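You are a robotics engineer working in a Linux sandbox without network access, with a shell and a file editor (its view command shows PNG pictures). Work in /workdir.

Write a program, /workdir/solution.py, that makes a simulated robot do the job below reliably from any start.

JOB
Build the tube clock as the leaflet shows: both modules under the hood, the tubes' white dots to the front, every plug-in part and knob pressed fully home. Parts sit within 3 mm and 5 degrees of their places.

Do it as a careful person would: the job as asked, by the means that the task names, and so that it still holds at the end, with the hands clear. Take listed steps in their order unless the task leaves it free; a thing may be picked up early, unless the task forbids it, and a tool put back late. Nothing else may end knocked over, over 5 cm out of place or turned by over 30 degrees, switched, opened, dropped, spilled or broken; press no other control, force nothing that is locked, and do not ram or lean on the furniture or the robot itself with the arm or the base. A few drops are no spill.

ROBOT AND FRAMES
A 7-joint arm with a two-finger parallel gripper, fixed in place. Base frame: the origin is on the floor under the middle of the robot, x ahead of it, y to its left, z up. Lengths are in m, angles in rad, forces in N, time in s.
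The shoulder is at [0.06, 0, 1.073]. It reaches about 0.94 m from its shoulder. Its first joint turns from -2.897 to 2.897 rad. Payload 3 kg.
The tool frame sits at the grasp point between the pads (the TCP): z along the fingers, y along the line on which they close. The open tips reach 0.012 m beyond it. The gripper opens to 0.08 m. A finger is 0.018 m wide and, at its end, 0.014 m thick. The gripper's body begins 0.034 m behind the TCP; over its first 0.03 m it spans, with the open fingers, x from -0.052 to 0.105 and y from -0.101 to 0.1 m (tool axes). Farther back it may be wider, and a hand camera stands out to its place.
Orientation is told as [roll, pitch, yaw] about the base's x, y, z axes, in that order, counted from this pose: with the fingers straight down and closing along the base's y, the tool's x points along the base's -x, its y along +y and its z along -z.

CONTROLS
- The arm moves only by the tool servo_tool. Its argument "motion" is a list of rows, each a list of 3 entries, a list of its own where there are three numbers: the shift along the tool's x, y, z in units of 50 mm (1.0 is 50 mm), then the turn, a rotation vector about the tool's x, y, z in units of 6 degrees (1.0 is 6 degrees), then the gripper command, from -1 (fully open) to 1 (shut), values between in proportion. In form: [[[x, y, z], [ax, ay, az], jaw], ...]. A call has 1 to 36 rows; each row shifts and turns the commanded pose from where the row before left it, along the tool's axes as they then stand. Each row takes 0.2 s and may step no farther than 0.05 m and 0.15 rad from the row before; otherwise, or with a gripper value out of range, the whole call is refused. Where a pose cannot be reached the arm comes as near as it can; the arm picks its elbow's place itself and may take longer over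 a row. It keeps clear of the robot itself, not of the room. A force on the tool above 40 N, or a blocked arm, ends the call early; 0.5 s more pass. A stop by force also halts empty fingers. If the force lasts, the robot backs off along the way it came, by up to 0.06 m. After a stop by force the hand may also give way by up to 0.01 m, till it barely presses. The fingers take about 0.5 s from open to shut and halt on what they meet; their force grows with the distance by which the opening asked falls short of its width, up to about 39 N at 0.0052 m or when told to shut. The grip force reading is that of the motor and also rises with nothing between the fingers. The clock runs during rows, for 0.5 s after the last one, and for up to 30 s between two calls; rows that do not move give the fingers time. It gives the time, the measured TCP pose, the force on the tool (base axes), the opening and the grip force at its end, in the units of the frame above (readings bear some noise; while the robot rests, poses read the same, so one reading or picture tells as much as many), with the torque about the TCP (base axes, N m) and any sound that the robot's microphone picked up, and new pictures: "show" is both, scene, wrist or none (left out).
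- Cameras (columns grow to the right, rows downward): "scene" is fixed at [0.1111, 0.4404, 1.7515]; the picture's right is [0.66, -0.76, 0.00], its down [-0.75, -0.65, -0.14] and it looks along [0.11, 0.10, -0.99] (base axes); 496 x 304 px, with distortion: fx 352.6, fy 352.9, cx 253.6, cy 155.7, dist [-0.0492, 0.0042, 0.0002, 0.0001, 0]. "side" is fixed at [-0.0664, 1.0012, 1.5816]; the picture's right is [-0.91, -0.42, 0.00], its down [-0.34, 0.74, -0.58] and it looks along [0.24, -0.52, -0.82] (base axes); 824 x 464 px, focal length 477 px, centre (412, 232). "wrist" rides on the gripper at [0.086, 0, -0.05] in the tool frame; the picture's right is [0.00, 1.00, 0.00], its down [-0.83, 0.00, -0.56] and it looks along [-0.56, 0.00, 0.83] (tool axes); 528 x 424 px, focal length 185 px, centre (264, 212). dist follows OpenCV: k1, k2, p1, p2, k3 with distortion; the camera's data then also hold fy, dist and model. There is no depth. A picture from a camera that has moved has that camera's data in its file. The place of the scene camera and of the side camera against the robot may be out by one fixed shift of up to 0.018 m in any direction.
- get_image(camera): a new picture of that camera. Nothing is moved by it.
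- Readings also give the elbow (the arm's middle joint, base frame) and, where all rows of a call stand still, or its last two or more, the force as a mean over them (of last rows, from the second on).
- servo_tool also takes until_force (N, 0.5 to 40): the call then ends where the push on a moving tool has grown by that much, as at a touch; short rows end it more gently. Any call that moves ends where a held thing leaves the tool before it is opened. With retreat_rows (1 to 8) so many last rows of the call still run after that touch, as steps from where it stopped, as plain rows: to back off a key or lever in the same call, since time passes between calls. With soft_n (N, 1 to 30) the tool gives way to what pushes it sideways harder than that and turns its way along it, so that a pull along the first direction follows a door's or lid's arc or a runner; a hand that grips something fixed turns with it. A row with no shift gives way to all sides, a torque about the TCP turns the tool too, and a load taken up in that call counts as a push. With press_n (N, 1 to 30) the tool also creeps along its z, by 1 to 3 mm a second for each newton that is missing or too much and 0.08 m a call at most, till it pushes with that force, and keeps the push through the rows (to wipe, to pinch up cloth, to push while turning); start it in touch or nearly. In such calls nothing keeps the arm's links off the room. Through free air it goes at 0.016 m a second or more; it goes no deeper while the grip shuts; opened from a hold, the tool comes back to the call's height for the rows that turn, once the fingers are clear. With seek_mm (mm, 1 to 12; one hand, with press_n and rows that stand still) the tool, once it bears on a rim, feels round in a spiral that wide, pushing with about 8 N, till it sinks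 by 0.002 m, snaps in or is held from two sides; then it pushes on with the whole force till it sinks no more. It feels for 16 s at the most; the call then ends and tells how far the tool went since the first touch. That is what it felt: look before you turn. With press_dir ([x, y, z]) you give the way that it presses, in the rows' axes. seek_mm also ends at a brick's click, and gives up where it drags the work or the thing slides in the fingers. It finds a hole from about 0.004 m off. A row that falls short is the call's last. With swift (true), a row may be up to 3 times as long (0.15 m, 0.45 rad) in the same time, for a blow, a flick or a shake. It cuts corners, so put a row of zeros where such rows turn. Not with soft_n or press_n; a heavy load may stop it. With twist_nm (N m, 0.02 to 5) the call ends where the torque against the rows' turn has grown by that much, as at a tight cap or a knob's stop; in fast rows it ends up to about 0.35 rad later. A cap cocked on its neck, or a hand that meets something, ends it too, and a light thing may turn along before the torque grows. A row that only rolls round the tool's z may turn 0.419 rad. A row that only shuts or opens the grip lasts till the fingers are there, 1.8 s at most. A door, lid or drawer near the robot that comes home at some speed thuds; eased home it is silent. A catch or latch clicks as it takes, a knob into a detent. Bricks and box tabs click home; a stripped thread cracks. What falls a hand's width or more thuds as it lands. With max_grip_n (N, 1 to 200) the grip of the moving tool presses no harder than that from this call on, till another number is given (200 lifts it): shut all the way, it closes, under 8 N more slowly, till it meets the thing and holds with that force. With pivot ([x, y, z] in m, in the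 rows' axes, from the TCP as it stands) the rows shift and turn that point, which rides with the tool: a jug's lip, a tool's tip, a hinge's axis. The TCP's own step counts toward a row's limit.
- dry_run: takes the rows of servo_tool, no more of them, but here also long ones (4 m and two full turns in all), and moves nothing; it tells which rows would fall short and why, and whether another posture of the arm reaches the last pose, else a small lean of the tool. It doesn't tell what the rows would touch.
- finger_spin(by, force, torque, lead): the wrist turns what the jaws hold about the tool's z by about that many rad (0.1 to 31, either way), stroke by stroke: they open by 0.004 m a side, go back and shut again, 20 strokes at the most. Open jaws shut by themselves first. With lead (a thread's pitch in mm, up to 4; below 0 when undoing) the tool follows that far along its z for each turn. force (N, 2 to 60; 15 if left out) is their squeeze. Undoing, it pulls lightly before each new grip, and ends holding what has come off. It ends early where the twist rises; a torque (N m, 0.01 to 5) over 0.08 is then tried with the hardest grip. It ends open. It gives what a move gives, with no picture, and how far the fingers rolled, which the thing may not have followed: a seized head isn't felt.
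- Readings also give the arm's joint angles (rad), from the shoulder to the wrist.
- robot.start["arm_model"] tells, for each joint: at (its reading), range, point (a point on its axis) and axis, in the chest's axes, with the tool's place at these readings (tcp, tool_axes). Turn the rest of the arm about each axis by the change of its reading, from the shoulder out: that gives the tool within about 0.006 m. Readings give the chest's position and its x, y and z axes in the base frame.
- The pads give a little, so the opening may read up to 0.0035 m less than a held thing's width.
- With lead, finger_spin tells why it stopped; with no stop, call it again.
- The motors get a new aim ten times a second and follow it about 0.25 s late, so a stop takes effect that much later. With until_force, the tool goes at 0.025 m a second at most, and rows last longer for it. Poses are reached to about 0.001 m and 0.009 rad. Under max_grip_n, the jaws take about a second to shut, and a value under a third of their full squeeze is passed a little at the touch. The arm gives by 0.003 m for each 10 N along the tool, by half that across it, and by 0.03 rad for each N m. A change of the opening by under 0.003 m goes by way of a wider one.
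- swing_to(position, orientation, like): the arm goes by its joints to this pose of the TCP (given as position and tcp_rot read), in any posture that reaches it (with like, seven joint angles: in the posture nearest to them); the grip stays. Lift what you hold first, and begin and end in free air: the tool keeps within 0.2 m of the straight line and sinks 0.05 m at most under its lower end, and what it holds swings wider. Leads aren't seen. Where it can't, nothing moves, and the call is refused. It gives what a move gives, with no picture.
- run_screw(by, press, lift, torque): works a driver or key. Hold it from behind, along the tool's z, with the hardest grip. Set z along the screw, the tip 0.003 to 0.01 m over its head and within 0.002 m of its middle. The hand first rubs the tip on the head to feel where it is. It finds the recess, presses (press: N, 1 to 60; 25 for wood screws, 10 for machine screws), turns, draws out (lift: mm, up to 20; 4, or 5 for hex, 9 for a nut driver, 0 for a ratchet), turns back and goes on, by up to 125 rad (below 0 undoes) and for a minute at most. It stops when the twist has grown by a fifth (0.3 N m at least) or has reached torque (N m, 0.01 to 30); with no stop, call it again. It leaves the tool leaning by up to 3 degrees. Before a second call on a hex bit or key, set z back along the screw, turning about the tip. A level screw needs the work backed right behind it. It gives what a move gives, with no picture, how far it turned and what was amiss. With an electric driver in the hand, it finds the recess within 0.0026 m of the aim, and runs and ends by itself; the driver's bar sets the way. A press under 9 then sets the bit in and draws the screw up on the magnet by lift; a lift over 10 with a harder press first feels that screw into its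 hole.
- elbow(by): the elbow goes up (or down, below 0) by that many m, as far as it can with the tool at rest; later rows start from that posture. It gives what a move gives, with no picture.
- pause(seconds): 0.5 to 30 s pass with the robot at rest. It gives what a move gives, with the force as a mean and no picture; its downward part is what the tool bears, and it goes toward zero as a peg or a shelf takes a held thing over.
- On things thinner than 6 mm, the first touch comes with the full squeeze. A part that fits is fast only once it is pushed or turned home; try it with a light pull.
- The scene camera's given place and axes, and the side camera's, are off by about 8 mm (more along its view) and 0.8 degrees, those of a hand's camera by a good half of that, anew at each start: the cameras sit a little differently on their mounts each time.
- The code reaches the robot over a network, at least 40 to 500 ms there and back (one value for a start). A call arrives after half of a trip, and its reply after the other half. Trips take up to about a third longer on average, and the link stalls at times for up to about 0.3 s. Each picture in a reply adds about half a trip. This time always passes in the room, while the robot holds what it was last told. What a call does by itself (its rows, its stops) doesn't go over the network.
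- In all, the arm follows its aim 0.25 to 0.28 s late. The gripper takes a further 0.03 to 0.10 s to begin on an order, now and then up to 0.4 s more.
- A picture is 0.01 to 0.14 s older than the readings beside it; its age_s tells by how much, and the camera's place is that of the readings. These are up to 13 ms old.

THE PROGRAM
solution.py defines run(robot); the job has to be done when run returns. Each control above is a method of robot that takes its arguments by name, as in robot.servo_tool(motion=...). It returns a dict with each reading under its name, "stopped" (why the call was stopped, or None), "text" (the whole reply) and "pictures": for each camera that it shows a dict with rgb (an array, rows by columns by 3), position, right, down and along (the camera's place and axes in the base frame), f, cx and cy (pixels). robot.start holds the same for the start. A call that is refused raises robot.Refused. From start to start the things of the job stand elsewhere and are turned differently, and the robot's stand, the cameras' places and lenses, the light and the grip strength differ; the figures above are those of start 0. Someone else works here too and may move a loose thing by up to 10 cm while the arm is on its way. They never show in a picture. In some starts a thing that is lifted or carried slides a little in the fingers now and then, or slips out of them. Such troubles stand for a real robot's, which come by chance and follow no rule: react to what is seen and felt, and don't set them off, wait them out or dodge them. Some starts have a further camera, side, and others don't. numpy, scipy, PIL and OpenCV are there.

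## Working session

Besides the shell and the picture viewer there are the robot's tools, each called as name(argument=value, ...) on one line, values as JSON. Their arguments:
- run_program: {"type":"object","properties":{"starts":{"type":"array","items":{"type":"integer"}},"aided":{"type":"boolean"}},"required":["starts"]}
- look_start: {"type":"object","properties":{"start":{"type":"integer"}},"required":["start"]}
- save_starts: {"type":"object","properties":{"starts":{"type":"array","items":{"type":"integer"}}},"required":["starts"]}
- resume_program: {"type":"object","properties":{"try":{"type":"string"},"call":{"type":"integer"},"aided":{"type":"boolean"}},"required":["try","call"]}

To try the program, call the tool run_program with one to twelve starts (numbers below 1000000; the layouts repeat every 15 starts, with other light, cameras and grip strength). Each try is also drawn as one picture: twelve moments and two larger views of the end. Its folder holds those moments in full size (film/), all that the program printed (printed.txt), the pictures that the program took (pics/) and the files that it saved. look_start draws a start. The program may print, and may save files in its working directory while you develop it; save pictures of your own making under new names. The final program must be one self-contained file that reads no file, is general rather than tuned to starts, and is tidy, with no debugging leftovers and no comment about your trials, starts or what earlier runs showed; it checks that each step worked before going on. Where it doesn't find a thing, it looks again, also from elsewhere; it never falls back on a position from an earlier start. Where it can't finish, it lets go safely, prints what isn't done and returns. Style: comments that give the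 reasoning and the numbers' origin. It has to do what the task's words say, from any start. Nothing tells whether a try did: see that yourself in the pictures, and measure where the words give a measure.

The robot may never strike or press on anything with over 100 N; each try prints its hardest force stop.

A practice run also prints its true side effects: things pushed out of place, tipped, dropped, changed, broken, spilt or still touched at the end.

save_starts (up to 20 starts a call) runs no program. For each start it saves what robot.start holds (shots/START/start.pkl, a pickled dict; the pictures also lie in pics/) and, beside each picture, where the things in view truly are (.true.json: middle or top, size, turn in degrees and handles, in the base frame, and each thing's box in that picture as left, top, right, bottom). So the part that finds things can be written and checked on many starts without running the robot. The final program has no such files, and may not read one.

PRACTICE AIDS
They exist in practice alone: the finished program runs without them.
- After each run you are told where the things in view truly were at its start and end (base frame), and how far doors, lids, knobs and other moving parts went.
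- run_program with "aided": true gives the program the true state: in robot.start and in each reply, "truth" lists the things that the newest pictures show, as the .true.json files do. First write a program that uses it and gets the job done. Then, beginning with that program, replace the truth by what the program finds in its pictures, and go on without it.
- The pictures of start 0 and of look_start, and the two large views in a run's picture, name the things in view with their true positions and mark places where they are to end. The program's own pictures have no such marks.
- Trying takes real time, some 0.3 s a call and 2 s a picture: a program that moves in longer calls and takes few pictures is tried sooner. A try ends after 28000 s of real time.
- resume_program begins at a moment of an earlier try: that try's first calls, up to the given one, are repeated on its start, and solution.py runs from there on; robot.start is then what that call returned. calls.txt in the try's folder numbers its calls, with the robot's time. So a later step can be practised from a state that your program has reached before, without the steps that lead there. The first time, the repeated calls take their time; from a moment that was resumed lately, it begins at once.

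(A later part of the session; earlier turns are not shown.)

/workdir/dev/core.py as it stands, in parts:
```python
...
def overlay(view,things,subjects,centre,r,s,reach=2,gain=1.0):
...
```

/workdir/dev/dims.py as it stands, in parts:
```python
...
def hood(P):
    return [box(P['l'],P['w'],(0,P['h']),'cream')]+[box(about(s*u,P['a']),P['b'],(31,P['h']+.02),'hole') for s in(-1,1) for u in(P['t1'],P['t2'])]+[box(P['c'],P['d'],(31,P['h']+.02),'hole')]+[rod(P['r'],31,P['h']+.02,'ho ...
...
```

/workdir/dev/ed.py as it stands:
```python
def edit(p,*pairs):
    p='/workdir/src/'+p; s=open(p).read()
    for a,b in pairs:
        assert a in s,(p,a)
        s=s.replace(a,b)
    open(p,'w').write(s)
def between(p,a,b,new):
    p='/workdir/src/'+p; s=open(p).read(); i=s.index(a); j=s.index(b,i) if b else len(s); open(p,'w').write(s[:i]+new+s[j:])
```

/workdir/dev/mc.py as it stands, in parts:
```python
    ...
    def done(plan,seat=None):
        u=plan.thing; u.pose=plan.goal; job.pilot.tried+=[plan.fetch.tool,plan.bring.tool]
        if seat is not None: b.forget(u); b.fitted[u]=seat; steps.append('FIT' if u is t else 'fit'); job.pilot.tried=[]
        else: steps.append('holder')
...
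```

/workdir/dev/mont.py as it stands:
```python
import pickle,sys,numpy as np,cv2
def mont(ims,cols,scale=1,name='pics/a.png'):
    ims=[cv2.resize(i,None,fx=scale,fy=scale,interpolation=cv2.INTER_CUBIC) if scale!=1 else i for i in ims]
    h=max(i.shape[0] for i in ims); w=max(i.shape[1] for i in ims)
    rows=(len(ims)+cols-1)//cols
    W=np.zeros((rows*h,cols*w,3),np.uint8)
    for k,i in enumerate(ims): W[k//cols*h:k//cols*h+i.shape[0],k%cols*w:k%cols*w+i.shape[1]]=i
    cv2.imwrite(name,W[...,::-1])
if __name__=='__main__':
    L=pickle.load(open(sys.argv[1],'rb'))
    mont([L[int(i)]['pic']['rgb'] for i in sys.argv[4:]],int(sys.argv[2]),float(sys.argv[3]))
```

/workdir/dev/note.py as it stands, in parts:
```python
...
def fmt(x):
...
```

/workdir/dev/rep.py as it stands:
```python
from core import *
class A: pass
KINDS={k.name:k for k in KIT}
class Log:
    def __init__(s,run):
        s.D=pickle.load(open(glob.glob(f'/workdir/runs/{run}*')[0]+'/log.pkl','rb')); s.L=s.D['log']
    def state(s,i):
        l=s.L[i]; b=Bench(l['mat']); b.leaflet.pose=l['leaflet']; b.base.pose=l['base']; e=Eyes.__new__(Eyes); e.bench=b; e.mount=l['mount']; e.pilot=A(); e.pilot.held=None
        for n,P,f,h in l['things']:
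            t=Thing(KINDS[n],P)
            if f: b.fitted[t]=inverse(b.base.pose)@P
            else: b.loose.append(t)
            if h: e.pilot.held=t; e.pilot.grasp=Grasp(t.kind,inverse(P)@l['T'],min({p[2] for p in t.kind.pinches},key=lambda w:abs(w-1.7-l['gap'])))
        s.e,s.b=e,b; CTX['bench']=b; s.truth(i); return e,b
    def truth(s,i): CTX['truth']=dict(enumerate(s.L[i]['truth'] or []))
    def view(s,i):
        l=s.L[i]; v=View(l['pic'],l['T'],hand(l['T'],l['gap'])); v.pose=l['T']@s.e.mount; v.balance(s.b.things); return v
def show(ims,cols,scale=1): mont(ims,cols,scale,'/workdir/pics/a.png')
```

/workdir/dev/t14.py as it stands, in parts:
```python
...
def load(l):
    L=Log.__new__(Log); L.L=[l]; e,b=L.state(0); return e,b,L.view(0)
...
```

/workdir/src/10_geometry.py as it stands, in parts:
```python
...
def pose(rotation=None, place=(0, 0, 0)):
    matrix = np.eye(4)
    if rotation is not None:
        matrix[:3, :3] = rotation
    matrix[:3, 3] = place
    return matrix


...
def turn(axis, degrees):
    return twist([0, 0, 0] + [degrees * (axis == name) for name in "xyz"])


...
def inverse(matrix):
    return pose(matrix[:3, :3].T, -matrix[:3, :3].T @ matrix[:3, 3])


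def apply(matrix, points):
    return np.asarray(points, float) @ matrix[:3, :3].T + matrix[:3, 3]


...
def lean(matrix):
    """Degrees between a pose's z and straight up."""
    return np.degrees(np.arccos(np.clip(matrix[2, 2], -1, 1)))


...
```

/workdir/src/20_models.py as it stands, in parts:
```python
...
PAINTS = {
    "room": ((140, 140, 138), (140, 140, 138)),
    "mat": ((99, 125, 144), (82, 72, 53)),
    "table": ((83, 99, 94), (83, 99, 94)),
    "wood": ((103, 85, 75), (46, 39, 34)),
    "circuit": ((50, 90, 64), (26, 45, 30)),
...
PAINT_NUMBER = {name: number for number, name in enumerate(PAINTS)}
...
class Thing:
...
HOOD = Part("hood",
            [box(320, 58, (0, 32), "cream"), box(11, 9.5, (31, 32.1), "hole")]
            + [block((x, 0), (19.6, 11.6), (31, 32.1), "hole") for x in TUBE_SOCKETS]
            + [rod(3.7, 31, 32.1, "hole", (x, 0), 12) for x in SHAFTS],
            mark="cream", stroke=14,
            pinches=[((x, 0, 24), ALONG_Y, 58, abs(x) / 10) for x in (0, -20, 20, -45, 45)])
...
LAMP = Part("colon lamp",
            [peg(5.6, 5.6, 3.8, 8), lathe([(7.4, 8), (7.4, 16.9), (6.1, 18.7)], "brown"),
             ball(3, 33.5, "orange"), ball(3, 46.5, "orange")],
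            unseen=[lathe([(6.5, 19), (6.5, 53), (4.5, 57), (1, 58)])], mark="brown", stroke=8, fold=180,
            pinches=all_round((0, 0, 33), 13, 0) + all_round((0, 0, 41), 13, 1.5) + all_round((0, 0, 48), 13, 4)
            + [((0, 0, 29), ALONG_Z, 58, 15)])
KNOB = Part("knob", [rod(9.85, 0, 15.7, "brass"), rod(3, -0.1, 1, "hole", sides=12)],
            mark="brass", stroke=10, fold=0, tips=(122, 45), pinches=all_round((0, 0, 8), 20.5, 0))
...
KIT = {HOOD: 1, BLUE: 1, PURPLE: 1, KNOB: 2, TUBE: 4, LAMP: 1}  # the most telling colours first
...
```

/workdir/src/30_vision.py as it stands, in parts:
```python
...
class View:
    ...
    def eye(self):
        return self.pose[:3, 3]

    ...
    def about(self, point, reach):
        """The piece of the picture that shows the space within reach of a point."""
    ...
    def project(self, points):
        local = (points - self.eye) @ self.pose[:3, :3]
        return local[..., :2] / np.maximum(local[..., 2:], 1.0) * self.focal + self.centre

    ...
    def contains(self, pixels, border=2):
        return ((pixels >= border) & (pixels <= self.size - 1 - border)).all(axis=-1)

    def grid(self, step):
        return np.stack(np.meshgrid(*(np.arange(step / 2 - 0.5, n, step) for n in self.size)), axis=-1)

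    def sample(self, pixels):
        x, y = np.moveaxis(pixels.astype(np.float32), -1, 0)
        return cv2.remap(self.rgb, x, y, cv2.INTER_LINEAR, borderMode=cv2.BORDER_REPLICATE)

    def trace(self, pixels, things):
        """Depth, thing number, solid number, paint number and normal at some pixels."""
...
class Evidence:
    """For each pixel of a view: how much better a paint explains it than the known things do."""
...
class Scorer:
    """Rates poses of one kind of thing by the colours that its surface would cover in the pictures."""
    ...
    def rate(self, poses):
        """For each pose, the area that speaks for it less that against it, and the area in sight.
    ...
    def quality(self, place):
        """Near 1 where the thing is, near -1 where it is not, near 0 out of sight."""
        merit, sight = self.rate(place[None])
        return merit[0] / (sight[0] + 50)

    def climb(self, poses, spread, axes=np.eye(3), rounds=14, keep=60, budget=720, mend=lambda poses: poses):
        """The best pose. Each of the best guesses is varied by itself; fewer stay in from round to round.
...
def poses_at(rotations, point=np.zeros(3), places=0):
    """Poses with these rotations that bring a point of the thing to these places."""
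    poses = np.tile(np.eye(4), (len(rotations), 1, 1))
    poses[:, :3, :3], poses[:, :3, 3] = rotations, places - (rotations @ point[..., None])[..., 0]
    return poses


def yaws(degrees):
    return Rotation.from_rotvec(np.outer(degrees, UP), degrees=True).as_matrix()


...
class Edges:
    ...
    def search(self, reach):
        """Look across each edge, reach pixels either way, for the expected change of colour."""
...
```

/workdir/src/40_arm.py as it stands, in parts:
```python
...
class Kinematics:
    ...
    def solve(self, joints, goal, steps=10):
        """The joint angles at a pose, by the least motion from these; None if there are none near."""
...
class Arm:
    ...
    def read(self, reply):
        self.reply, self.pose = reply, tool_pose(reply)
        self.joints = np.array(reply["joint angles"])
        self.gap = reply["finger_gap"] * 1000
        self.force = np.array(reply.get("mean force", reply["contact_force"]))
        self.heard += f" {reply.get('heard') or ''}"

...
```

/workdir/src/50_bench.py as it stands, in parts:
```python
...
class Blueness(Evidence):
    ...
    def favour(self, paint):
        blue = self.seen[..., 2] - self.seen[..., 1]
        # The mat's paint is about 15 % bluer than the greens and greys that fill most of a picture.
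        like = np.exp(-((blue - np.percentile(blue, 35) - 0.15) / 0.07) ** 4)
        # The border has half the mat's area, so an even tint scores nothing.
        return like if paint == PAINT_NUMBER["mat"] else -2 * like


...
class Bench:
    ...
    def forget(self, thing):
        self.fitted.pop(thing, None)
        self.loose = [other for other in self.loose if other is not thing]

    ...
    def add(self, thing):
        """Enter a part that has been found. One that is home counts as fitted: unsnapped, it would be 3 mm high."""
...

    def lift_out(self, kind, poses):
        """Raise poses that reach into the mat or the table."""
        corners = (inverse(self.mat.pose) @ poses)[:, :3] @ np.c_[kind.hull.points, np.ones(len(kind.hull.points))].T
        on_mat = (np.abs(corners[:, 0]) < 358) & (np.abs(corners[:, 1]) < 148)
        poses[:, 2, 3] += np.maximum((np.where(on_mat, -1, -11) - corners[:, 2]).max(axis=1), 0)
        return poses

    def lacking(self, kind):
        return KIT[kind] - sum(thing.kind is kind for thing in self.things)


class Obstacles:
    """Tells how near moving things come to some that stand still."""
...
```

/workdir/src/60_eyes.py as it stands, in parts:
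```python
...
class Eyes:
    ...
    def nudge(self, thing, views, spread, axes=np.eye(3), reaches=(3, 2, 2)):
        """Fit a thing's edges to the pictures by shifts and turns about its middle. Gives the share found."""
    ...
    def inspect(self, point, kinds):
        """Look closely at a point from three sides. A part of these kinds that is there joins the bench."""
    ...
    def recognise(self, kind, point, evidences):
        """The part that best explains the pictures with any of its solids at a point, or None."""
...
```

```bash
cd /workdir; grep -n "INJECT drop hood" -A70 runs/024_start104/notes.txt | grep -v -E "watch|base 0\.[0-9]+ [0-9(<]" | sed -e 's/  */ /g' | cut -c1-200
```

```text
141:751/298/79 INJECT drop hood 0.00
142-754/300/79 SETBACK the hood is not in the hand (-1.1 -72.3 118.6) (-0.07 -0.18 0.05) 0.00
143-786/316/86 hood 0.78 <hood (-2.3 -16.3 0) t0.0 y0.1 err(-0.9 -0.4 0) t180 y1>
144-786/316/86 hood 0.52 <hood (-1.3 -16.2 0.2) t0.1 y0.5 err(0.11 -0.25 0.16) t180 y1>
147-786/316/86 plug <hood (-1.3 -16.2 0.2) t0.1 y0.5 err(0.11 -0.25 0.16) t180 y1> [cost 7.7 tcp(0 0 36) tilt 0 (y91 t0 o66 c2.9) -> (0.1 59.8 22) t0 (y90 t0 o74 c0.0)]
148-813/319/87 confirm hood 0.54 (0.8 0.1 0 0 0 0)
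150-821/322/87 gripped 57.50 58 (-0.11 0.08 0.37) (-0.33 0.13 0.42 0.37 -0.09 -0.09)
151-828/326/88 carried <hood (0.3 59.2 101.9) t0.5 y-0.2 err(-0.6 0.3 0.1) t180 y0> 57.50
152-828/326/88 in hand 0.40 (1.8 0.1 24.6 0 -2.6 0.1)
153-828/326/88 -> <hood (-0.3 59.2 77.2) t2.3 y-0.3 err(-0.5 0.4 24.8) t180 y0> 1.45
154-828/326/88 SETBACK the hood does not show in the hand as it should (0 59.5 137.7) (-0.2 -0.1 -1.2) 57.50
157-863/341/95 put right <hood (205.9 -64.1 177.5) t0.4 y-135.2 err(0.39 0.33 -0.46) t180 y225> [cost 3.8 tcp(-0.1 0 35.8) tilt 0 held -> (-40 -73 0) t0 (y90 t0 o74 c0.0)] False
158-879/343/96 carried <hood (-40.2 -72.9 95) t0.0 y-0.1 err(0.1 -0.3 -5) t180 y0> 57.20
159-879/343/96 in hand 0.23 (2.1 0.1 5 0.1 -0.1 0)
160-879/343/96 -> <hood (-40.4 -72.8 68.9) t0.1 y-0.2 err(-0.1 -0.3 21.2) t180 y0> 1.45
161-886/345/96 set down (-0.1 -0.2 -4.8 -0.1 0 0.1) (-1.2 0.3 0.7)
162-921/361/103 hood 0.75 <hood (-40.4 -73.2 0.1) t1.1 y-0.1 err(-0.04 0.32 0.1) t180 y0>
163-921/361/103 hood 0.44 <hood (-40.2 -73 0.1) t0.1 y-0.1 err(0.09 0.22 0.06) t180 y0>
166-921/361/103 plug <hood (-40.2 -73 0.1) t0.1 y-0.1 err(0.09 0.22 0.06) t180 y0> [cost 3.1 tcp(-20 0 24) tilt 0 (y90 t0 o74 c0.0) -> (-0.1 60 22) t0 (y90 t0 o74 c0.0)]
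167-944/364/104 confirm hood 0.45 (0.27 -0.16 0 0 0 0.03)
169-953/368/104 gripped 57.80 58 (-0.16 0.1 0.32) (0.33 0.04 -0.11 -0.04 0.05 0.08)
170-959/372/105 carried <hood (-0.7 60.1 102) t0.1 y-0.1 err(-0.07 -0.47 -0.02) t180 y0> 57.80
171-959/372/105 in hand 0.69 (0.4 0.1 28.5 0 0.2 0)
172-959/372/105 -> <hood (-0.1 60 73.6) t0.2 y-0.0 err(0.4 -0.4 28.4) t180 y0> 526.14
173-959/372/105 SETBACK the hood has slid by 29 mm and swung by 0 degrees (-20.4 60.2 126.2) (-0.2 -0.2 -1.3) 57.80
174-959/372/105 plug <hood (-0.1 60 73.6) t0.2 y-0.0 err(0.4 -0.4 28.4) t180 y0> None
175-959/372/105 put right <hood (-0.1 60 73.6) t0.2 y-0.0 err(0.4 -0.4 28.4) t180 y0> [cost 528.5 tcp(-20.1 0.1 52.6) tilt 0 held -> (-40 -73 0) t0 (y90 t0 o74 c0.0)] False
176-964/374/106 carried <hood (-39.9 -73.4 94.7) t0.2 y-0.0 err(0.3 0 28.3) t180 y0> 57.80
177-964/374/106 in hand 0.42 (-0.3 0.1 0.6 0 -0.2 0)
178-964/374/106 -> <hood (-40 -73.1 73.8) t1.6 y-0.9 err(-0.1 -0.2 49.2) t180 y0> 526.14
179-975/379/106 set down (-0.1 -0.1 25.5 -0.1 0.2 0) (-0.6 -0.1 -0.9)
180-1011/395/113 hood 0.74 <hood (-39.8 -73.5 -0.8) t0.1 y-0.1 err(1.2 -1 -0.8) t180 y0>
181-1011/395/113 hood 0.45 <hood (-40.7 -72.8 0) t0.1 y-0.0 err(0.25 -0.24 -0.01) t180 y0>
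184-1011/395/113 plug <hood (-40.7 -72.8 0) t0.1 y-0.0 err(0.25 -0.24 -0.01) t180 y0> [cost 3.1 tcp(20 0 24) tilt 0 (y90 t0 o74 c0.0) -> (-0.2 60 22) t0 (y90 t0 o74 c0.0)]
185-1029/398/114 confirm hood 0.50 (-1.2 -0.2 0 0 0 0)
188-1039/403/114 gripped 58.00 58 (0.12 -0.05 0.09) (-0.2 -0.6 -0.1 -0.3 0.2 0)
189-1046/407/115 carried <hood (0 59.6 102.2) t0.3 y-0.1 err(-79.9 0.1 0.2) t179 y0> 58.00
190-1046/407/115 in hand 0.27 (0 0 -0.22 0 -0.38 0.31)
191-1046/407/115 -> <hood (-0.4 59.4 82.4) t0.5 y-0.2 err(-80.1 0.4 20) t179 y0> 0.84
192-1046/407/115 SETBACK the hood does not show in the hand as it should (20.2 59.7 126.2) (-0.1 -0.4 -1.1) 58.00
195-1082/422/122 put right <hood (246.6 -65.6 189.2) t0.1 y-109.7 err(-79.7 -0.5 -0.2) t180 y-110> [cost 5.2 tcp(20 0 24) tilt 0 held -> (-40 -73 0) t0 (y90 t0 o74 c2.0)] False
196-1097/424/123 carried <hood (-40.3 -73 94.9) t0.4 y-0.2 err(-79.1 0 -0.4) t179 y0> 58.00
197-1097/424/123 in hand 0.24 (0 0.07 -0.25 -0.04 -0.5 0.09)
198-1097/424/123 -> <hood (-40.3 -72.9 73.9) t0.4 y-0.2 err(-79 0 20.6) t179 y0> 0.84
199-1106/428/123 set down (-0.9 0.3 -0.1 -0.1 0.2 -0.3) (-0.3 0.7 0.8)
200-1141/444/130 hood 0.78 <hood (38.7 -73.4 0) t0.9 y0.0 err(-0.2 -0.42 -0.03) t180 y0>
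201-1141/444/130 hood 0.47 <hood (38.8 -73.1 0.1) t0.1 y0.2 err(-0.1 0.17 0.11) t180 y0>
204-1141/444/130 plug <hood (38.8 -73.1 0.1) t0.1 y0.2 err(-0.1 0.17 0.11) t180 y0> [cost 3.1 tcp(0 0 24) tilt 0 (y90 t0 o74 c0.0) -> (-0.1 59.8 22) t0 (y90 t0 o74 c2.0)]
205-1162/447/131 confirm hood 0.52 (0.34 -0.12 0 0 0 -0.03)
207-1172/452/131 gripped 57.80 58 (-0.2 0 0.5) (-0.2 -0.5 -0.3 0 0 -0.1)
208-1176/454/131 STOP stopped in row 6: the held thing left the tool; the commande d pose is now the measured one
209-1176/454/131 SETBACK the hood is not in the hand (38.2 -73.5 109.9) (0.2 -0.1 0.9) 0.20
210-1208/470/138 hood 0.77 <hood (38.4 -73.1 0) t0.1 y0.0 err(0.2 -0.6 0) t180 y0>
211-1208/470/138 hood 0.46 <hood (38.8 -73.4 0.2) t0.8 y0.2 err(0.6 -0.6 0.1) t180 y0>
```

```bash
cd /workdir && grep -n "INJECT drop colon" -A42 runs/024_start91/notes.txt | sed -e 's/  */ /g' | cut -c1-200
```

```text
230:1225/533/127 INJECT drop colon lamp 0.34
231-1226/534/127 HEARD thud
232-1227/535/127 SETBACK the colon lamp is not in the hand (-196.2 30.8 137.2) (0.01 -0.26 -0.16) 0.00
233-1259/551/134 hood 0.79 <hood (-1 60.1 23.2) t0.4 y-0.1 err(-0.18 0.3 0.4) t0 y0>
234-1259/551/134 hood 0.99 <hood (-0.6 59.8 22.5) t0.2 y0.0 err(0.08 -0.11 -0.26) t0 y0>
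235-1259/551/134 base 0.59 0.56 (-0.6 0.5 0 0 0 0.5)
236-1259/551/134 base 0.58 <base (-0.1 60.2 0) t0.0 y0.0 err(-0.13 -0.39 0.19) t0 y0>
237-1259/551/134 seed colon lamp (-192 48 12) 0.59
238-1293/559/137 quality 0.37
239-1293/559/137 found 0.24 <colon (-195.4 58.6 0.5) t54.8 y17.6 err(2.8 -27.6 9.4) t93 y1>
240-1293/559/137 seed colon lamp (-184 76 5) 0.59
241-1313/567/140 quality 0.45
242-1313/567/140 found 0.24 <colon (-196 57.4 0.5) t51.6 y177.9 err(1.5 -28.1 10.7) t93 y1>
243-1313/567/140 seed colon lamp (164 52 26) 0.59
244-1329/573/143 quality 0.32
245-1329/573/143 found 0.00 <colon (167.3 62.7 12.8) t40.3 y-12.9 err(343.5 -16.7 27.1) t93 y1>
246-1329/573/143 SETBACK a colon lamp is not in sight (160.4 75.7 110.5) (-0.01 -0.2 0.09) 79.70
247-1362/589/150 hood 0.78 <hood (-3.1 60.3 22.5) t2.1 y-0.0 err(-2.4 -0.1 -0.2) t0 y0>
248-1362/589/150 hood 0.97 <hood (-0.6 59.7 22.6) t0.1 y0.0 err(0.11 -0.23 -0.21) t0 y0>
249-1362/589/150 base 0.57 0.56 (0.7 0 0 0 0 -0.2)
250-1362/589/150 base 0.59 <base (-0.1 59.7 0) t0.0 y0.1 err(-0.1 -0.9 0.2) t0 y0>
251-1362/589/150 seed colon lamp (-192 48 12) 0.68
252-1398/598/153 quality 0.37
253-1398/598/153 found 0.25 <colon (-195.8 59.1 3.7) t66.5 y110.3 err(4.7 -29.2 7.4) t93 y1>
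254-1398/598/153 seed colon lamp (-184 60 33) 0.68
255-1420/608/156 quality 0.41
256-1420/608/156 found 0.36 <colon (-195.6 43.6 -1.9) t34.3 y163.7 err(3.2 -8.9 14.3) t93 y1>
257-1420/608/156 seed colon lamp (68 24 26) 0.68
258-1437/614/159 quality 0.22
259-1437/614/159 found 0.49 <colon (92.4 15.2 11.9) t48.5 y7.9 err(279.4 -27.9 23.3) t93 y1>
260-1437/614/159 fine <colon (92.4 15.2 11.9) t48.5 y7.9 err(279.4 -27.9 23.3) t93 y1> True
261-1437/614/159 plug <colon (92.4 15.2 11.9) t48.5 y7.9 err(279.4 -27.9 23.3) t93 y1> None
262-1437/614/159 put right <colon (92.4 15.2 11.9) t48.5 y7.9 err(279.4 -27.9 23.3) t93 y1> None False
263-1437/614/159 SETBACK there is no way to take a colon lamp (56.1 44.7 110.6) (-0.04 -0.05 -0.08) 79.70
264-1501/630/166 hood 0.77 <hood (-0.2 59.6 22.6) t0.6 y0.3 err(0.6 -0.2 -0.1) t0 y0>
265-1501/630/166 hood 0.96 <hood (-0.8 59.7 22.5) t0.1 y0.0 err(-0.11 -0.2 -0.3) t0 y0>
266-1501/630/166 base 0.56 0.54 (0 1 0 0 0 0.4)
267-1501/630/166 base 0.58 <base (-0.3 59.6 0) t0.0 y0.1 err(-0.3 -0.9 0.2) t0 y0>
268-1501/630/166 plug <colon (92.4 15.2 11.9) t48.5 y7.9 err(279.4 -27.9 23.3) t93 y1> None
269-1501/630/166 put right <colon (92.4 15.2 11.9) t48.5 y7.9 err(279.4 -27.9 23.3) t93 y1> None False
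270-1501/630/166 SETBACK there is no way to take a colon lamp (202.5 -53.7 201.1) (-0.21 0.19 -0.04) 79.70
271-1559/646/173 hood 0.78 <hood (-0.2 59.3 22.6) t0.1 y0.1 err(0.5 -0.6 -0.2) t0 y0>
272-1559/646/173 hood 0.98 <hood (-0.7 59.7 22.4) t0.1 y0.0 err(0.03 -0.23 -0.35) t0 y0>
```

```bash
cd /workdir && grep -n -E "SETBACK|INJECT|put right|HEARD" runs/024_start91/notes.txt | sed -e 's/  */ /g' | cut -c1-210 | head -30; grep -h "SETBACK" runs/0{17,18,19,21,22}_*/notes.txt | sed -e 's/^[0-9/]* SETBACK //' -e 's/(.*//' -e 's/by [0-9].*//' | sort | uniq -c | sort -rn
```

```text
54:292/123/39 INJECT drop blue module 0.00
55:295/125/39 SETBACK the blue module is not in the hand (224.7 -80.1 124.4) (-0.06 -0.07 0.07) 0.30
70:389/156/51 SETBACK the blue module has slid by 4 mm and swung by 2 degrees (-112.4 65.6 115.5) (0.02 -0.22 0.04) 23.00
77:396/159/52 SETBACK the blue module is not in the hand (-112.4 64.5 70.8) (-0.6 0 -0.2) 0.00
87:461/182/62 put right <blue (-110.9 63 35.4) t59.1 y-5.1 err(0.17 -0.19 -0.18) t60 y-5> [cost 11.4 tcp(0 -1 23.7) tilt 30 (y175 t29 o34 c3.2) -> (-320 -110 0) t0 (y90 t30 o42 c0.0)] False
98:514/211/67 put right <blue (-319.9 -108.7 2.2) t29.3 y-90.7 err(0.42 0.21 0.22) t30 y-90> [cost 7.2 tcp(0 1.9 22.7) tilt 15 (y89 t14 o42 c0.4) -> (320 -73 0) t0 (y30 t15 o42 c0.0)] False
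109:581/236/72 put right <blue (318.5 -72.4 2.1) t28.7 y-150.9 err(-0.09 -0.07 0.19) t30 y209> [cost 3.3 tcp(0 4 19) tilt 0 (y-151 t29 o42 c0.0) -> (225 -85 2.5) t0 (y0 t0 o42 c0.0)] True
135:712/293/80 INJECT drop purple module 0.34
136:715/295/80 SETBACK the purple module is not in the hand (-110.4 -32.6 122.9) (0.24 0.06 -0.14) 0.00
146:780/319/90 put right <purple (-112 -14.8 20.8) t179.4 y1.9 err(0.29 0.3 0.11) t180 y3> [cost 53.5 tcp(0 4 6.5) tilt 180 (y2 t1 o41 c0.0) -> (-320 -117 20.7) t135 (y-180 t45 o41 c0.0)] False
157:850/349/95 put right <purple (-320.3 -100.6 20.6) t179.3 y-177.2 err(0.6 0.1 -0.1) t180 y183> [cost 52.1 tcp(7 0 -9.1) tilt 150 (y-87 t29 o22 c0.0) -> (328.4 -68.1 15.7) t100 (y-60 t50 o22 c0.0)] False
168:912/383/100 put right <purple (331.6 -68.6 14.5) t96.0 y-147.2 err(0.7 0.2 -0.3) t96 y211> [cost 27.4 tcp(3.5 0 12) tilt 60 (y121 t36 o52 c0.0) -> (-314.5 -113.2 4.9) t40 (y60 t20 o52 c0.0)] False
179:972/413/105 put right <number (230.1 70 2.6) t0.0 y0.5 err(0.28 0.08 -0.26) t0 y0> [cost 3.0 tcp(0 0 41) tilt 0 (y-135 t0 o36 c0.4) -> (319.9 -73.1 0) t0 (y15 t0 o36 c0.0)] False
207:1113/481/115 INJECT drop hood 0.00
208:1114/482/115 HEARD thud
209:1116/483/115 SETBACK the hood is not in the hand (2.9 -70.4 121.2) (0.03 0.08 -0.05) 0.00
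230:1225/533/127 INJECT drop colon lamp 0.34
231:1226/534/127 HEARD thud
232:1227/535/127 SETBACK the colon lamp is not in the hand (-196.2 30.8 137.2) (0.01 -0.26 -0.16) 0.00
246:1329/573/143 SETBACK a colon lamp is not in sight (160.4 75.7 110.5) (-0.01 -0.2 0.09) 79.70
262:1437/614/159 put right <colon (92.4 15.2 11.9) t48.5 y7.9 err(279.4 -27.9 23.3) t93 y1> None False
263:1437/614/159 SETBACK there is no way to take a colon lamp (56.1 44.7 110.6) (-0.04 -0.05 -0.08) 79.70
269:1501/630/166 put right <colon (92.4 15.2 11.9) t48.5 y7.9 err(279.4 -27.9 23.3) t93 y1> None False
270:1501/630/166 SETBACK there is no way to take a colon lamp (202.5 -53.7 201.1) (-0.21 0.19 -0.04) 79.70
276:1559/646/173 put right <colon (92.4 15.2 11.9) t48.5 y7.9 err(279.4 -27.9 23.3) t93 y1> None False
277:1559/646/173 SETBACK there is no way to take a colon lamp (231.9 -77.1 201) (0.06 -0.15 -0.11) 79.70
283:1616/662/180 put right <colon (92.4 15.2 11.9) t48.5 y7.9 err(279.4 -27.9 23.3) t93 y1> None False
284:1616/662/180 SETBACK there is no way to take a colon lamp (268.1 -86 200.9) (-0.11 -0.1 -0.06) 79.70
290:1676/678/187 put right <colon (92.4 15.2 11.9) t48.5 y7.9 err(279.4 -27.9 23.3) t93 y1> None False
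291:1676/678/187 SETBACK there is no way to take a colon lamp (203 -53.9 200.6) (0.07 -0.12 -0.11) 79.70
     22 a swing was refused: it found no way there; nothing moved 
     12 there is no way to take a number tube 
     10 there is no way to take a blue module
      6 there is no free way for the hand 
      4 the number tube has slid 
      2 the hood is not in the hand 
      2 the colon lamp does not show in the hand as it should
      1 the purple module does not sit right
      1 the knob has slid 
      1 the knob does not show in its place 
      1 the hand met something: stopped in row 9: the force on the t 
      1 the hand met something: stopped in row 5: the force on the t 
      1 the hand met something: stopped in row 11: the force on the 
      1 the fingers missed the purple module 
      1 the fingers missed the purple module
      1 the colon lamp has slid 
      1 the colon lamp does not snap home
      1 a swing fell short: the held thing left the tool; the comman 
```

```bash
cd /workdir/dev && cat > t19.py <<'EOF'
from rep import *
L=Log('024_start91'); ims=[]
e,b=L.state(137)
p=apply(b.mat.pose,(-190,50,7))
for i in (134,135,136,137,138,139):
    v=L.view(i)
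    ims.append(overlay(v,b.things,[],p,55,2.5))
L=Log('024_start104')
for i in (87,88):
    e,b=L.state(i); v=L.view(i); ims.append(cv2.resize(v.rgb.astype(np.uint8)[::-1,::-1],(275,275)))
show(ims,4)
EOF
OMP_NUM_THREADS=1 python3 t19.py
```

```text
(no output)
```

View /workdir/pics/a.png

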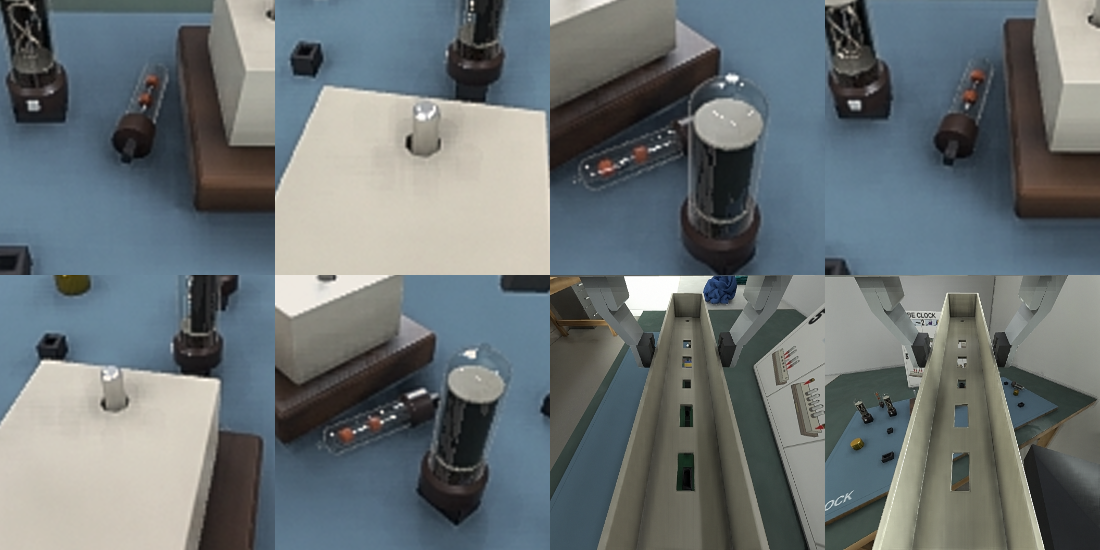

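```bash
cd /workdir/dev && cat > t19.py <<'EOF'
from rep import *
import core
core.note=lambda *a:None
L=Log('024_start91'); ims=[]
for j,seed in ((134,(-192,48,12)),(137,(-184,76,5)),(150,(-192,48,12))):
    e,b=L.state(j+2); views=[L.view(i) for i in range(j,j+3)]; point=apply(b.mat.pose,seed)
    ev=[Evidence(v.about(point,70),b.things) for v in views]
    sc=Scorer(LAMP,ev)
    c=np.array([t for t in L.L[j]['truth'] if 'colon' in t['name']][0]['centre'])*1000 if any('colon' in t['name'] for t in L.L[j]['truth']) else c
    g=poses_at(yaws(np.arange(0,360,5))@turn('x',93)[:3,:3],LAMP.body.middle,c)
    true=sc.climb(g,[1,1,1,3,3,3]); t=Thing(LAMP,true); b.loose.append(t); print('true',sc.rate(true[None]),sc.quality(true),e.nudge(t,views,[2,2,2,6,6,6]),fmt(t),sc.rate(t.pose[None])); b.forget(t)
    if j==134:
        for x in ev:
            ims+= [cv2.resize(np.dstack([np.clip(128+128*x.favour(PAINT_NUMBER[n]),0,255)]*3).astype(np.uint8)[::-1,::-1],(260,260)) for n in ('brown','orange')]
        ims+=[cv2.resize(x.view.rgb.astype(np.uint8)[::-1,::-1],(260,260)) for x in ev[::2]]
    for k in range(3):
        t=e.recognise(LAMP,point,ev); b.loose.append(t); print('  found',sc.rate(t.pose[None]),fmt(t),e.nudge(t,views,[2,2,2,6,6,6])); b.forget(t)
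show(ims,4)
EOF
OMP_NUM_THREADS=1 python3 t19.py
```

```text
true (array([142.22]), array([295.02])) 0.41221669908295505 0.5859375 <colon (-194.3 35.3 10.3) t92.2 y166.1 err(0.8 -1.4 1.4) t93 y1> (array([121.83]), array([274.68]))
  found (array([151.69]), array([372.28])) <colon (-192.8 59.9 2.1) t58.6 y37.9 err(3.8 -28.2 9.3) t93 y1> 0.2761904761904762
  found (array([153.84]), array([358.88])) <colon (-194.7 59.7 4.8) t71.7 y27.1 err(5.3 -29.9 6.1) t93 y1> 0.328125
  found (array([154.58]), array([372.28])) <colon (-193.9 60.2 1.8) t60.0 y145.4 err(5.2 -27.1 8.5) t93 y1> 0.2782608695652174
true (array([190.79]), array([344.29])) 0.48389199753745465 0.5298013245033113 <colon (-194.9 38.1 6.9) t91.0 y165.6 err(0.4 1.3 -1.4) t93 y1> (array([172.39]), array([335.67]))
  found (array([189.17]), array([335.91])) <colon (-193.6 36.7 9.2) t91.3 y163.3 err(0.7 0.2 0.7) t93 y1> 0.636986301369863
  found (array([190.33]), array([340.87])) <colon (-194.2 37.5 8.8) t90.6 y166.2 err(0.9 0.8 0.7) t93 y1> 0.5915492957746479
  found (array([189.74]), array([340.2])) <colon (-194.1 37.4 8.3) t90.0 y166.1 err(0.9 0.8 0.5) t93 y1> 0.6028368794326241
true (array([144.4]), array([293.73])) 0.42008817702759066 0.5714285714285714 <colon (-194.1 35.3 10.5) t91.9 y165.0 err(1.5 -1.5 1.7) t93 y1> (array([132.23]), array([281.66]))
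  found (array([157.12]), array([373.74])) <colon (-193.2 59.2 2.2) t58.6 y42.2 err(3.9 -28.7 9.5) t93 y1> 0.25210084033613445
  found (array([161.19]), array([378.89])) <colon (-193.4 58.9 2.5) t56.1 y79.1 err(3.5 -28.3 10.9) t93 y1> 0.23148148148148148
  found (array([159.75]), array([350.99])) <colon (-193.7 58.1 3.1) t58.5 y18.6 err(4 -29.5 10.5) t93 y1> 0.26126126126126126
```

View /workdir/pics/a.png

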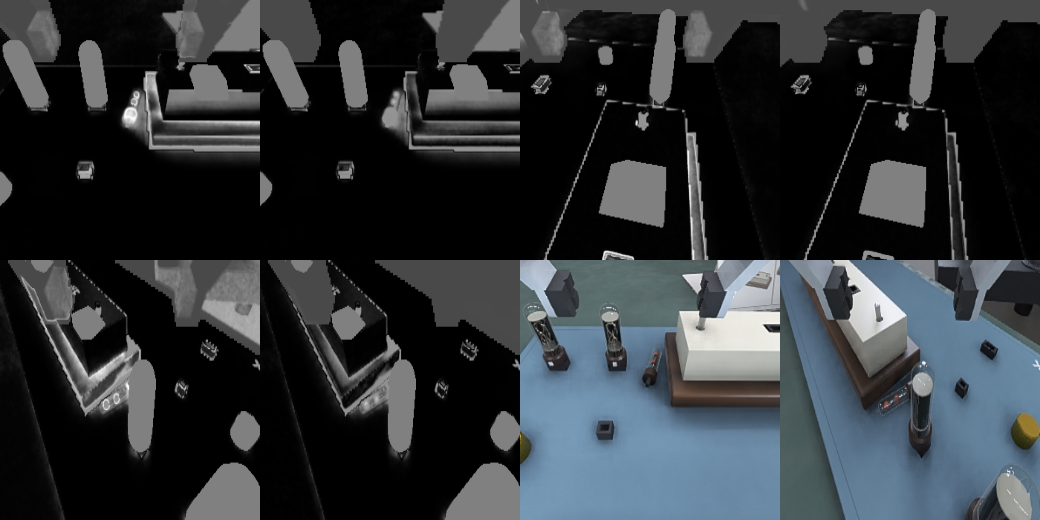

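```bash
cd /workdir/dev && cat > t21.py <<'EOF'
# colours of paints in close pictures, by face direction
from rep import *
import collections
C=collections.defaultdict(list); rng=np.random.default_rng(0)
for d in sorted(d for r in ('019','022','024') for d in glob.glob(f'/workdir/runs/{r}_*/log.pkl')):
    run=d.split('/')[-2]; L=Log(run)
    for i in rng.choice(np.arange(7,min(len(L.L),130)),14,replace=False):
        e,b=L.state(i); v=L.view(i); g=v.grid(3).reshape(-1,2); depth,own,sol,paint,n=v.trace(g,b.things)
        H,W=v.grid(3).shape[:2]; key=(paint*4+np.round(n[:,2]+1)).reshape(H,W).astype('f4'); flat=(cv2.dilate(key,np.ones((3,3)))==cv2.erode(key,np.ones((3,3)))).ravel()
        col=v.sample(g[None].astype('f4'))[0]/v.gain if len(g)<32000 else None
        for name in ('wood','circuit','cream','black'):
            for up in (0,1):
                m=(paint==PAINT_NUMBER[name])&flat&(np.abs(n[:,2]-up)<.2)&(depth<300)
                if m.sum()>5: C[name,up].append(col[m][rng.integers(m.sum(),size=60)])
        for t in b.things:
            if t.kind is LAMP and t is not e.pilot.held:
                for h in (33.5,46.5):
                    p=apply(t.pose,(0,0,h)); px=v.project(p)
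                    if np.linalg.norm(p-v.eye)<200 and v.contains(px,5) and v.trace(px[None],b.things)[3][0]==PAINT_NUMBER['orange']:
                        C['orange',int(lean(t.pose)>45)].append(v.sample(px[None,None]+np.array([[[0,0],[1,0],[-1,0],[0,1],[0,-1]]]))[0]/v.gain)
from scipy.cluster.vq import kmeans2
for k in sorted(C):
    c=np.vstack(C[k]); cen,lab=kmeans2(np.log(c+20),5,seed=1,minit='++'); o=np.argsort(cen.sum(1))
    print(k,len(c),PAINTS[k[0]],*[f"{fmt(np.round(np.exp(cen[j])-20))}:{np.mean(lab==j):.2f}" for j in o])
EOF
OMP_NUM_THREADS=1 timeout 570 python3 t21.py
```

```text
('black', 0) 4500 ((36, 37, 39), (22, 24, 25)) (10 12 12):0.06 (16 19 19):0.18 (23 26 26):0.35 (31 35 35):0.30 (47 51 51):0.11
('black', 1) 7140 ((36, 37, 39), (22, 24, 25)) (4 4 5):0.34 (15 16 18):0.28 (33 32 33):0.19 (59 57 59):0.15 (113 114 120):0.05
('circuit', 1) 5340 ((50, 90, 64), (26, 45, 30)) (11 39 24):0.02 (31 65 44):0.13 (44 81 58):0.36 (63 98 76):0.34 (100 129 113):0.15
('cream', 0) 7620 ((233, 229, 210), (122, 122, 113)) (80 81 76):0.08 (102 103 96):0.25 (121 122 114):0.28 (144 143 132):0.20 (166 166 153):0.19
('cream', 1) 9780 ((233, 229, 210), (122, 122, 113)) (116 117 109):0.03 (178 173 161):0.14 (214 209 194):0.38 (240 235 219):0.34 (262 258 241):0.11
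('orange', 0) 215 ((215, 110, 65), (140, 62, 40)) (134 70 46):0.23 (151 84 59):0.34 (182 102 72):0.26 (200 132 111):0.10 (259 216 204):0.07
('orange', 1) 10 ((215, 110, 65), (140, 62, 40)) (78 39 27):0.20 (121 62 41):0.20 (143 78 55):0.10 (145 89 71):0.20 (181 104 77):0.30
('wood', 0) 6060 ((103, 85, 75), (46, 39, 34)) (27 24 22):0.22 (41 35 30):0.38 (56 48 41):0.30 (70 66 64):0.09 (176 173 167):0.01
('wood', 1) 10740 ((103, 85, 75), (46, 39, 34)) (47 38 33):0.15 (62 52 46):0.19 (88 73 65):0.34 (113 94 85):0.30 (173 170 170):0.02
```

```bash
cd /workdir/dev && cat > mk2.py <<'EOF'
# collect inspect calls -> insp.pkl
from rep import *
import re
out=[]
for d in sorted(d for r in sys.argv[1:] for d in glob.glob(f'/workdir/runs/{r}_*/log.pkl')):
    run=d.split('/')[-2]; L=Log(run); lines=open(d.replace('log.pkl','notes.txt')).read().split('\n'); seed=None; done=set(); dropped=False
    for k,line in enumerate(lines):
        if 'SETBACK' in line: dropped=True
        m=re.match(r'\S+ seed (\w+)',line)
        if m: seed=m[1]
        m=re.match(r'\d+/\d+/(\d+) quality',line)
        if not m or m[1] in done: continue
        done.add(m[1]); j=int(m[1])-3
        f=re.search(r'found \S+ <(\w+)',lines[k+1]); name=f[1] if f else seed; ls=L.L[j:j+3]
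        P=[l['T']@l['mount'] for l in ls]; A_=sum(np.eye(3)-np.outer(p[:3,2],p[:3,2]) for p in P); B=sum((np.eye(3)-np.outer(p[:3,2],p[:3,2]))@p[:3,3] for p in P)
        point=np.linalg.solve(A_,B)
        if dropped or name=='colon' or np.random.random()<.12: out.append((run,j,name,point,ls,dropped))
pickle.dump(out,open('insp.pkl','wb')); import collections; print(collections.Counter((o[2],o[5]) for o in out))
EOF
cat > t22.py <<'EOF'
# recognition on logged inspections: t22.py KIND repeats
from rep import *
import core
core.note=lambda *a: notes.append(a)
tot=collections.Counter() if 0 else __import__('collections').Counter(); t0=time.time()
for run,j,name,point,ls,dropped in pickle.load(open('insp.pkl','rb')):
    if name not in sys.argv[1].split(',') or (not dropped and len(sys.argv)<4): continue
    kind=[k for k in KIT if k.name.startswith(name)][0]; res=[]
    T=[t for l in ls for t in (l['truth'] or []) if name.replace('knob','brass') in t['name'] and np.linalg.norm(np.array(t['centre'])*1000-point)<50]
    for r in range(int(sys.argv[2])):
        L=Log.__new__(Log); L.L=ls; e,b=L.state(2); views=[L.view(i) for i in range(3)]; notes=[]
        T=[t for t in T if all(np.linalg.norm(x.middle-np.array(t['centre'])*1000)>5 for x in b.things if x.kind is kind)]
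        it=iter(views); e.look=lambda *a,**k: next(it); e.orient=lambda *a:None
        t=e.inspect(point,[kind]); q=[n[1] for n in notes if n[0] in('quality','found')]
        if t is None: o='miss' if T else 'none'
        elif not T: o='FALSE'
        else:
            x=min(T,key=lambda x:np.linalg.norm(np.array(x['centre'])*1000-t.middle)); d=np.linalg.norm(np.array(x['centre'])*1000-t.middle); dl=abs(lean(t.pose)-x['tilt'])
            if kind is KNOB: dl=min(dl,abs(180-lean(t.pose)-x['tilt']))
            o='ok' if d<2.2 and dl<6 else f'OFF'; q+=[d,dl]
        tot[name,o]+=1; res.append(o+fmt(np.array(q,float)) if o not in('ok','none') or (o=='ok' and q[-3]<.52) else o)
    if any(r not in('ok','none') for r in res): print(run,j,name,fmt(apply(inverse(b.mat.pose),point).round()),T[0]['tilt'] if T else '-',*res,flush=True)
print(dict(tot),'%.0f s'%(time.time()-t0))
EOF
OMP_NUM_THREADS=1 python3 mk2.py 022 023 024; (OMP_NUM_THREADS=1 timeout 500 python3 t22.py colon,knob,number 2 > /tmp/a.txt &  OMP_NUM_THREADS=1 timeout 500 python3 t22.py blue,purple 1 > /tmp/b.txt; wait); cat /tmp/a.txt /tmp/b.txt
```

```text
Counter({('purple', True): 37, ('number', True): 25, ('colon', True): 19, ('blue', True): 18, ('colon', False): 7, ('knob', True): 7, ('knob', False): 4, ('number', False): 3, ('purple', False): 1})
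024_start91 134 colon (-192 48 12) 93 miss(0.35 0.3) miss(0.37 0.22)
024_start91 150 colon (-191 48 12) 93 miss(0.38 0.26) miss(0.37 0.25)
024_start91 153 colon (-184 60 33) 93 miss(0.41 0.37) miss(0.39 0.37)
{('number', 'ok'): 48, ('knob', 'ok'): 14, ('colon', 'ok'): 28, ('number', 'none'): 2, ('colon', 'miss'): 6, ('colon', 'none'): 4} 166 s
023_start82 104 purple (140 52 -2) 0 miss(0.38 0.11)
023_start82 142 purple (140 52 -2) 0 miss(0.41 0.19)
{('blue', 'ok'): 18, ('purple', 'ok'): 35, ('purple', 'miss'): 2} 75 s
```

```bash
cd /workdir/dev && python3 - <<'EOF'
from ed import *
between('50_bench.py','    def lift_out(','    def lacking(','''    def lift_out(self, kind, poses):
        """Raise poses that reach into the table or the mat or, for a small part, into the base or the hood."""
        # Half length, half width and top of each, 1 or 2 mm less than they are; pegs reach 8 mm into the hood.
        floors = [(self.mat, np.inf, np.inf, -11), (self.mat, 358, 148, -1)]
        if kind is not HOOD:
            floors += [(self.base, 170, 43, 20)] + [(thing, 158, 27, 22) for thing in self.things if thing.kind is HOOD]
        for thing, length, width, top in floors:
            x, y, z = (inverse(thing.pose) @ poses)[:, :3].swapaxes(0, 1) @ np.c_[kind.hull.points, np.ones(len(kind.hull.points))].T
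            poses[:, 2, 3] += np.maximum((top - z) * ((np.abs(x) < length) & (np.abs(y) < width)), 0).max(axis=1)
        return poses

''')
EOF
(OMP_NUM_THREADS=1 timeout 550 python3 t22.py colon 4 all > /tmp/a.txt &  OMP_NUM_THREADS=1 timeout 550 python3 t22.py blue,purple,knob,number 1 all > /tmp/b.txt; wait); cat /tmp/a.txt /tmp/b.txt
```

```text
024_start101 111 colon (-120 -110 15) 93 ok ok miss(0.29 0.32) ok
024_start101 143 colon (-120 -110 15) 93 miss(0.32 0.37) ok ok ok
024_start91 134 colon (-192 48 12) 93 miss(0.37 0.24) miss(0.37 0.29) miss(0.36 0.23) miss(0.36 0.25)
024_start91 137 colon (-184 76 5) 93 ok miss(0.46 0.33) miss(0.46 0.36) miss(0.47 0.25)
024_start91 150 colon (-191 48 12) 93 miss(0.38 0.28) miss(0.39 0.29) miss(0.4 0.23) miss(0.37 0.22)
024_start91 153 colon (-184 60 33) 93 miss(0.39 0.35) miss(0.4 0.35) miss(0.42 0.38) miss(0.41 0.33)
{('colon', 'ok'): 79, ('colon', 'miss'): 17, ('colon', 'none'): 8} 173 s
023_start82 104 purple (140 52 -2) 0 miss(0.33 0.16)
023_start82 142 purple (140 52 -2) 0 miss(0.39 0.16)
{('knob', 'ok'): 11, ('number', 'ok'): 27, ('blue', 'ok'): 18, ('purple', 'ok'): 36, ('purple', 'miss'): 2, ('number', 'none'): 1} 136 s
```

```bash
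cd /workdir/dev && cat > t19.py <<'EOF'
from rep import *
import core
core.note=lambda *a:None
ims=[]
for run,j,seed in (('024_start91',134,(-192,48,12)),('024_start91',139,(-192,48,12)),('024_start101',111,(-120,-110,15)),('024_start101',112,(-120,-110,15))):
    L=Log(run); e,b=L.state(j); v=L.view(j); point=apply(b.mat.pose,seed)
    x=Evidence(v.about(point,22),b.things)
    ims+=[cv2.resize(np.clip(x.view.rgb/v.gain,0,255).astype(np.uint8)[::-1,::-1],(260,260),interpolation=0)]
    ims+= [cv2.resize(np.dstack([np.clip(128+128*x.favour(PAINT_NUMBER[n]),0,255)]*3).astype(np.uint8)[::-1,::-1],(260,260),interpolation=0) for n in ('orange',)]
    c=x.view.rgb.reshape(-1,3)/v.gain; o=np.argsort(c[:,2]-c[:,0])[:24:4]; print(c[o].round())
show(ims,4)
EOF
OMP_NUM_THREADS=1 python3 t19.py | tr -d '\n' | sed -e 's/  */ /g' -e 's/\]\]/]]\n/g'
```

```text
[[133. 86. 70.] [109. 67. 52.] [115. 78. 68.] [100. 75. 59.] [100. 75. 59.] [ 99. 73. 58.]]
[[117. 66. 50.] [109. 68. 55.] [174. 136. 126.] [ 82. 51. 42.] [ 97. 71. 66.] [ 69. 50. 47.]]
[[67. 55. 50.] [74. 61. 57.] [78. 65. 62.] [67. 55. 52.] [69. 58. 54.] [73. 61. 57.]]
[[170. 107. 92.] [166. 115. 102.] [160. 112. 101.] [118. 76. 66.] [178. 142. 135.] [ 92. 62. 55.]]
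```

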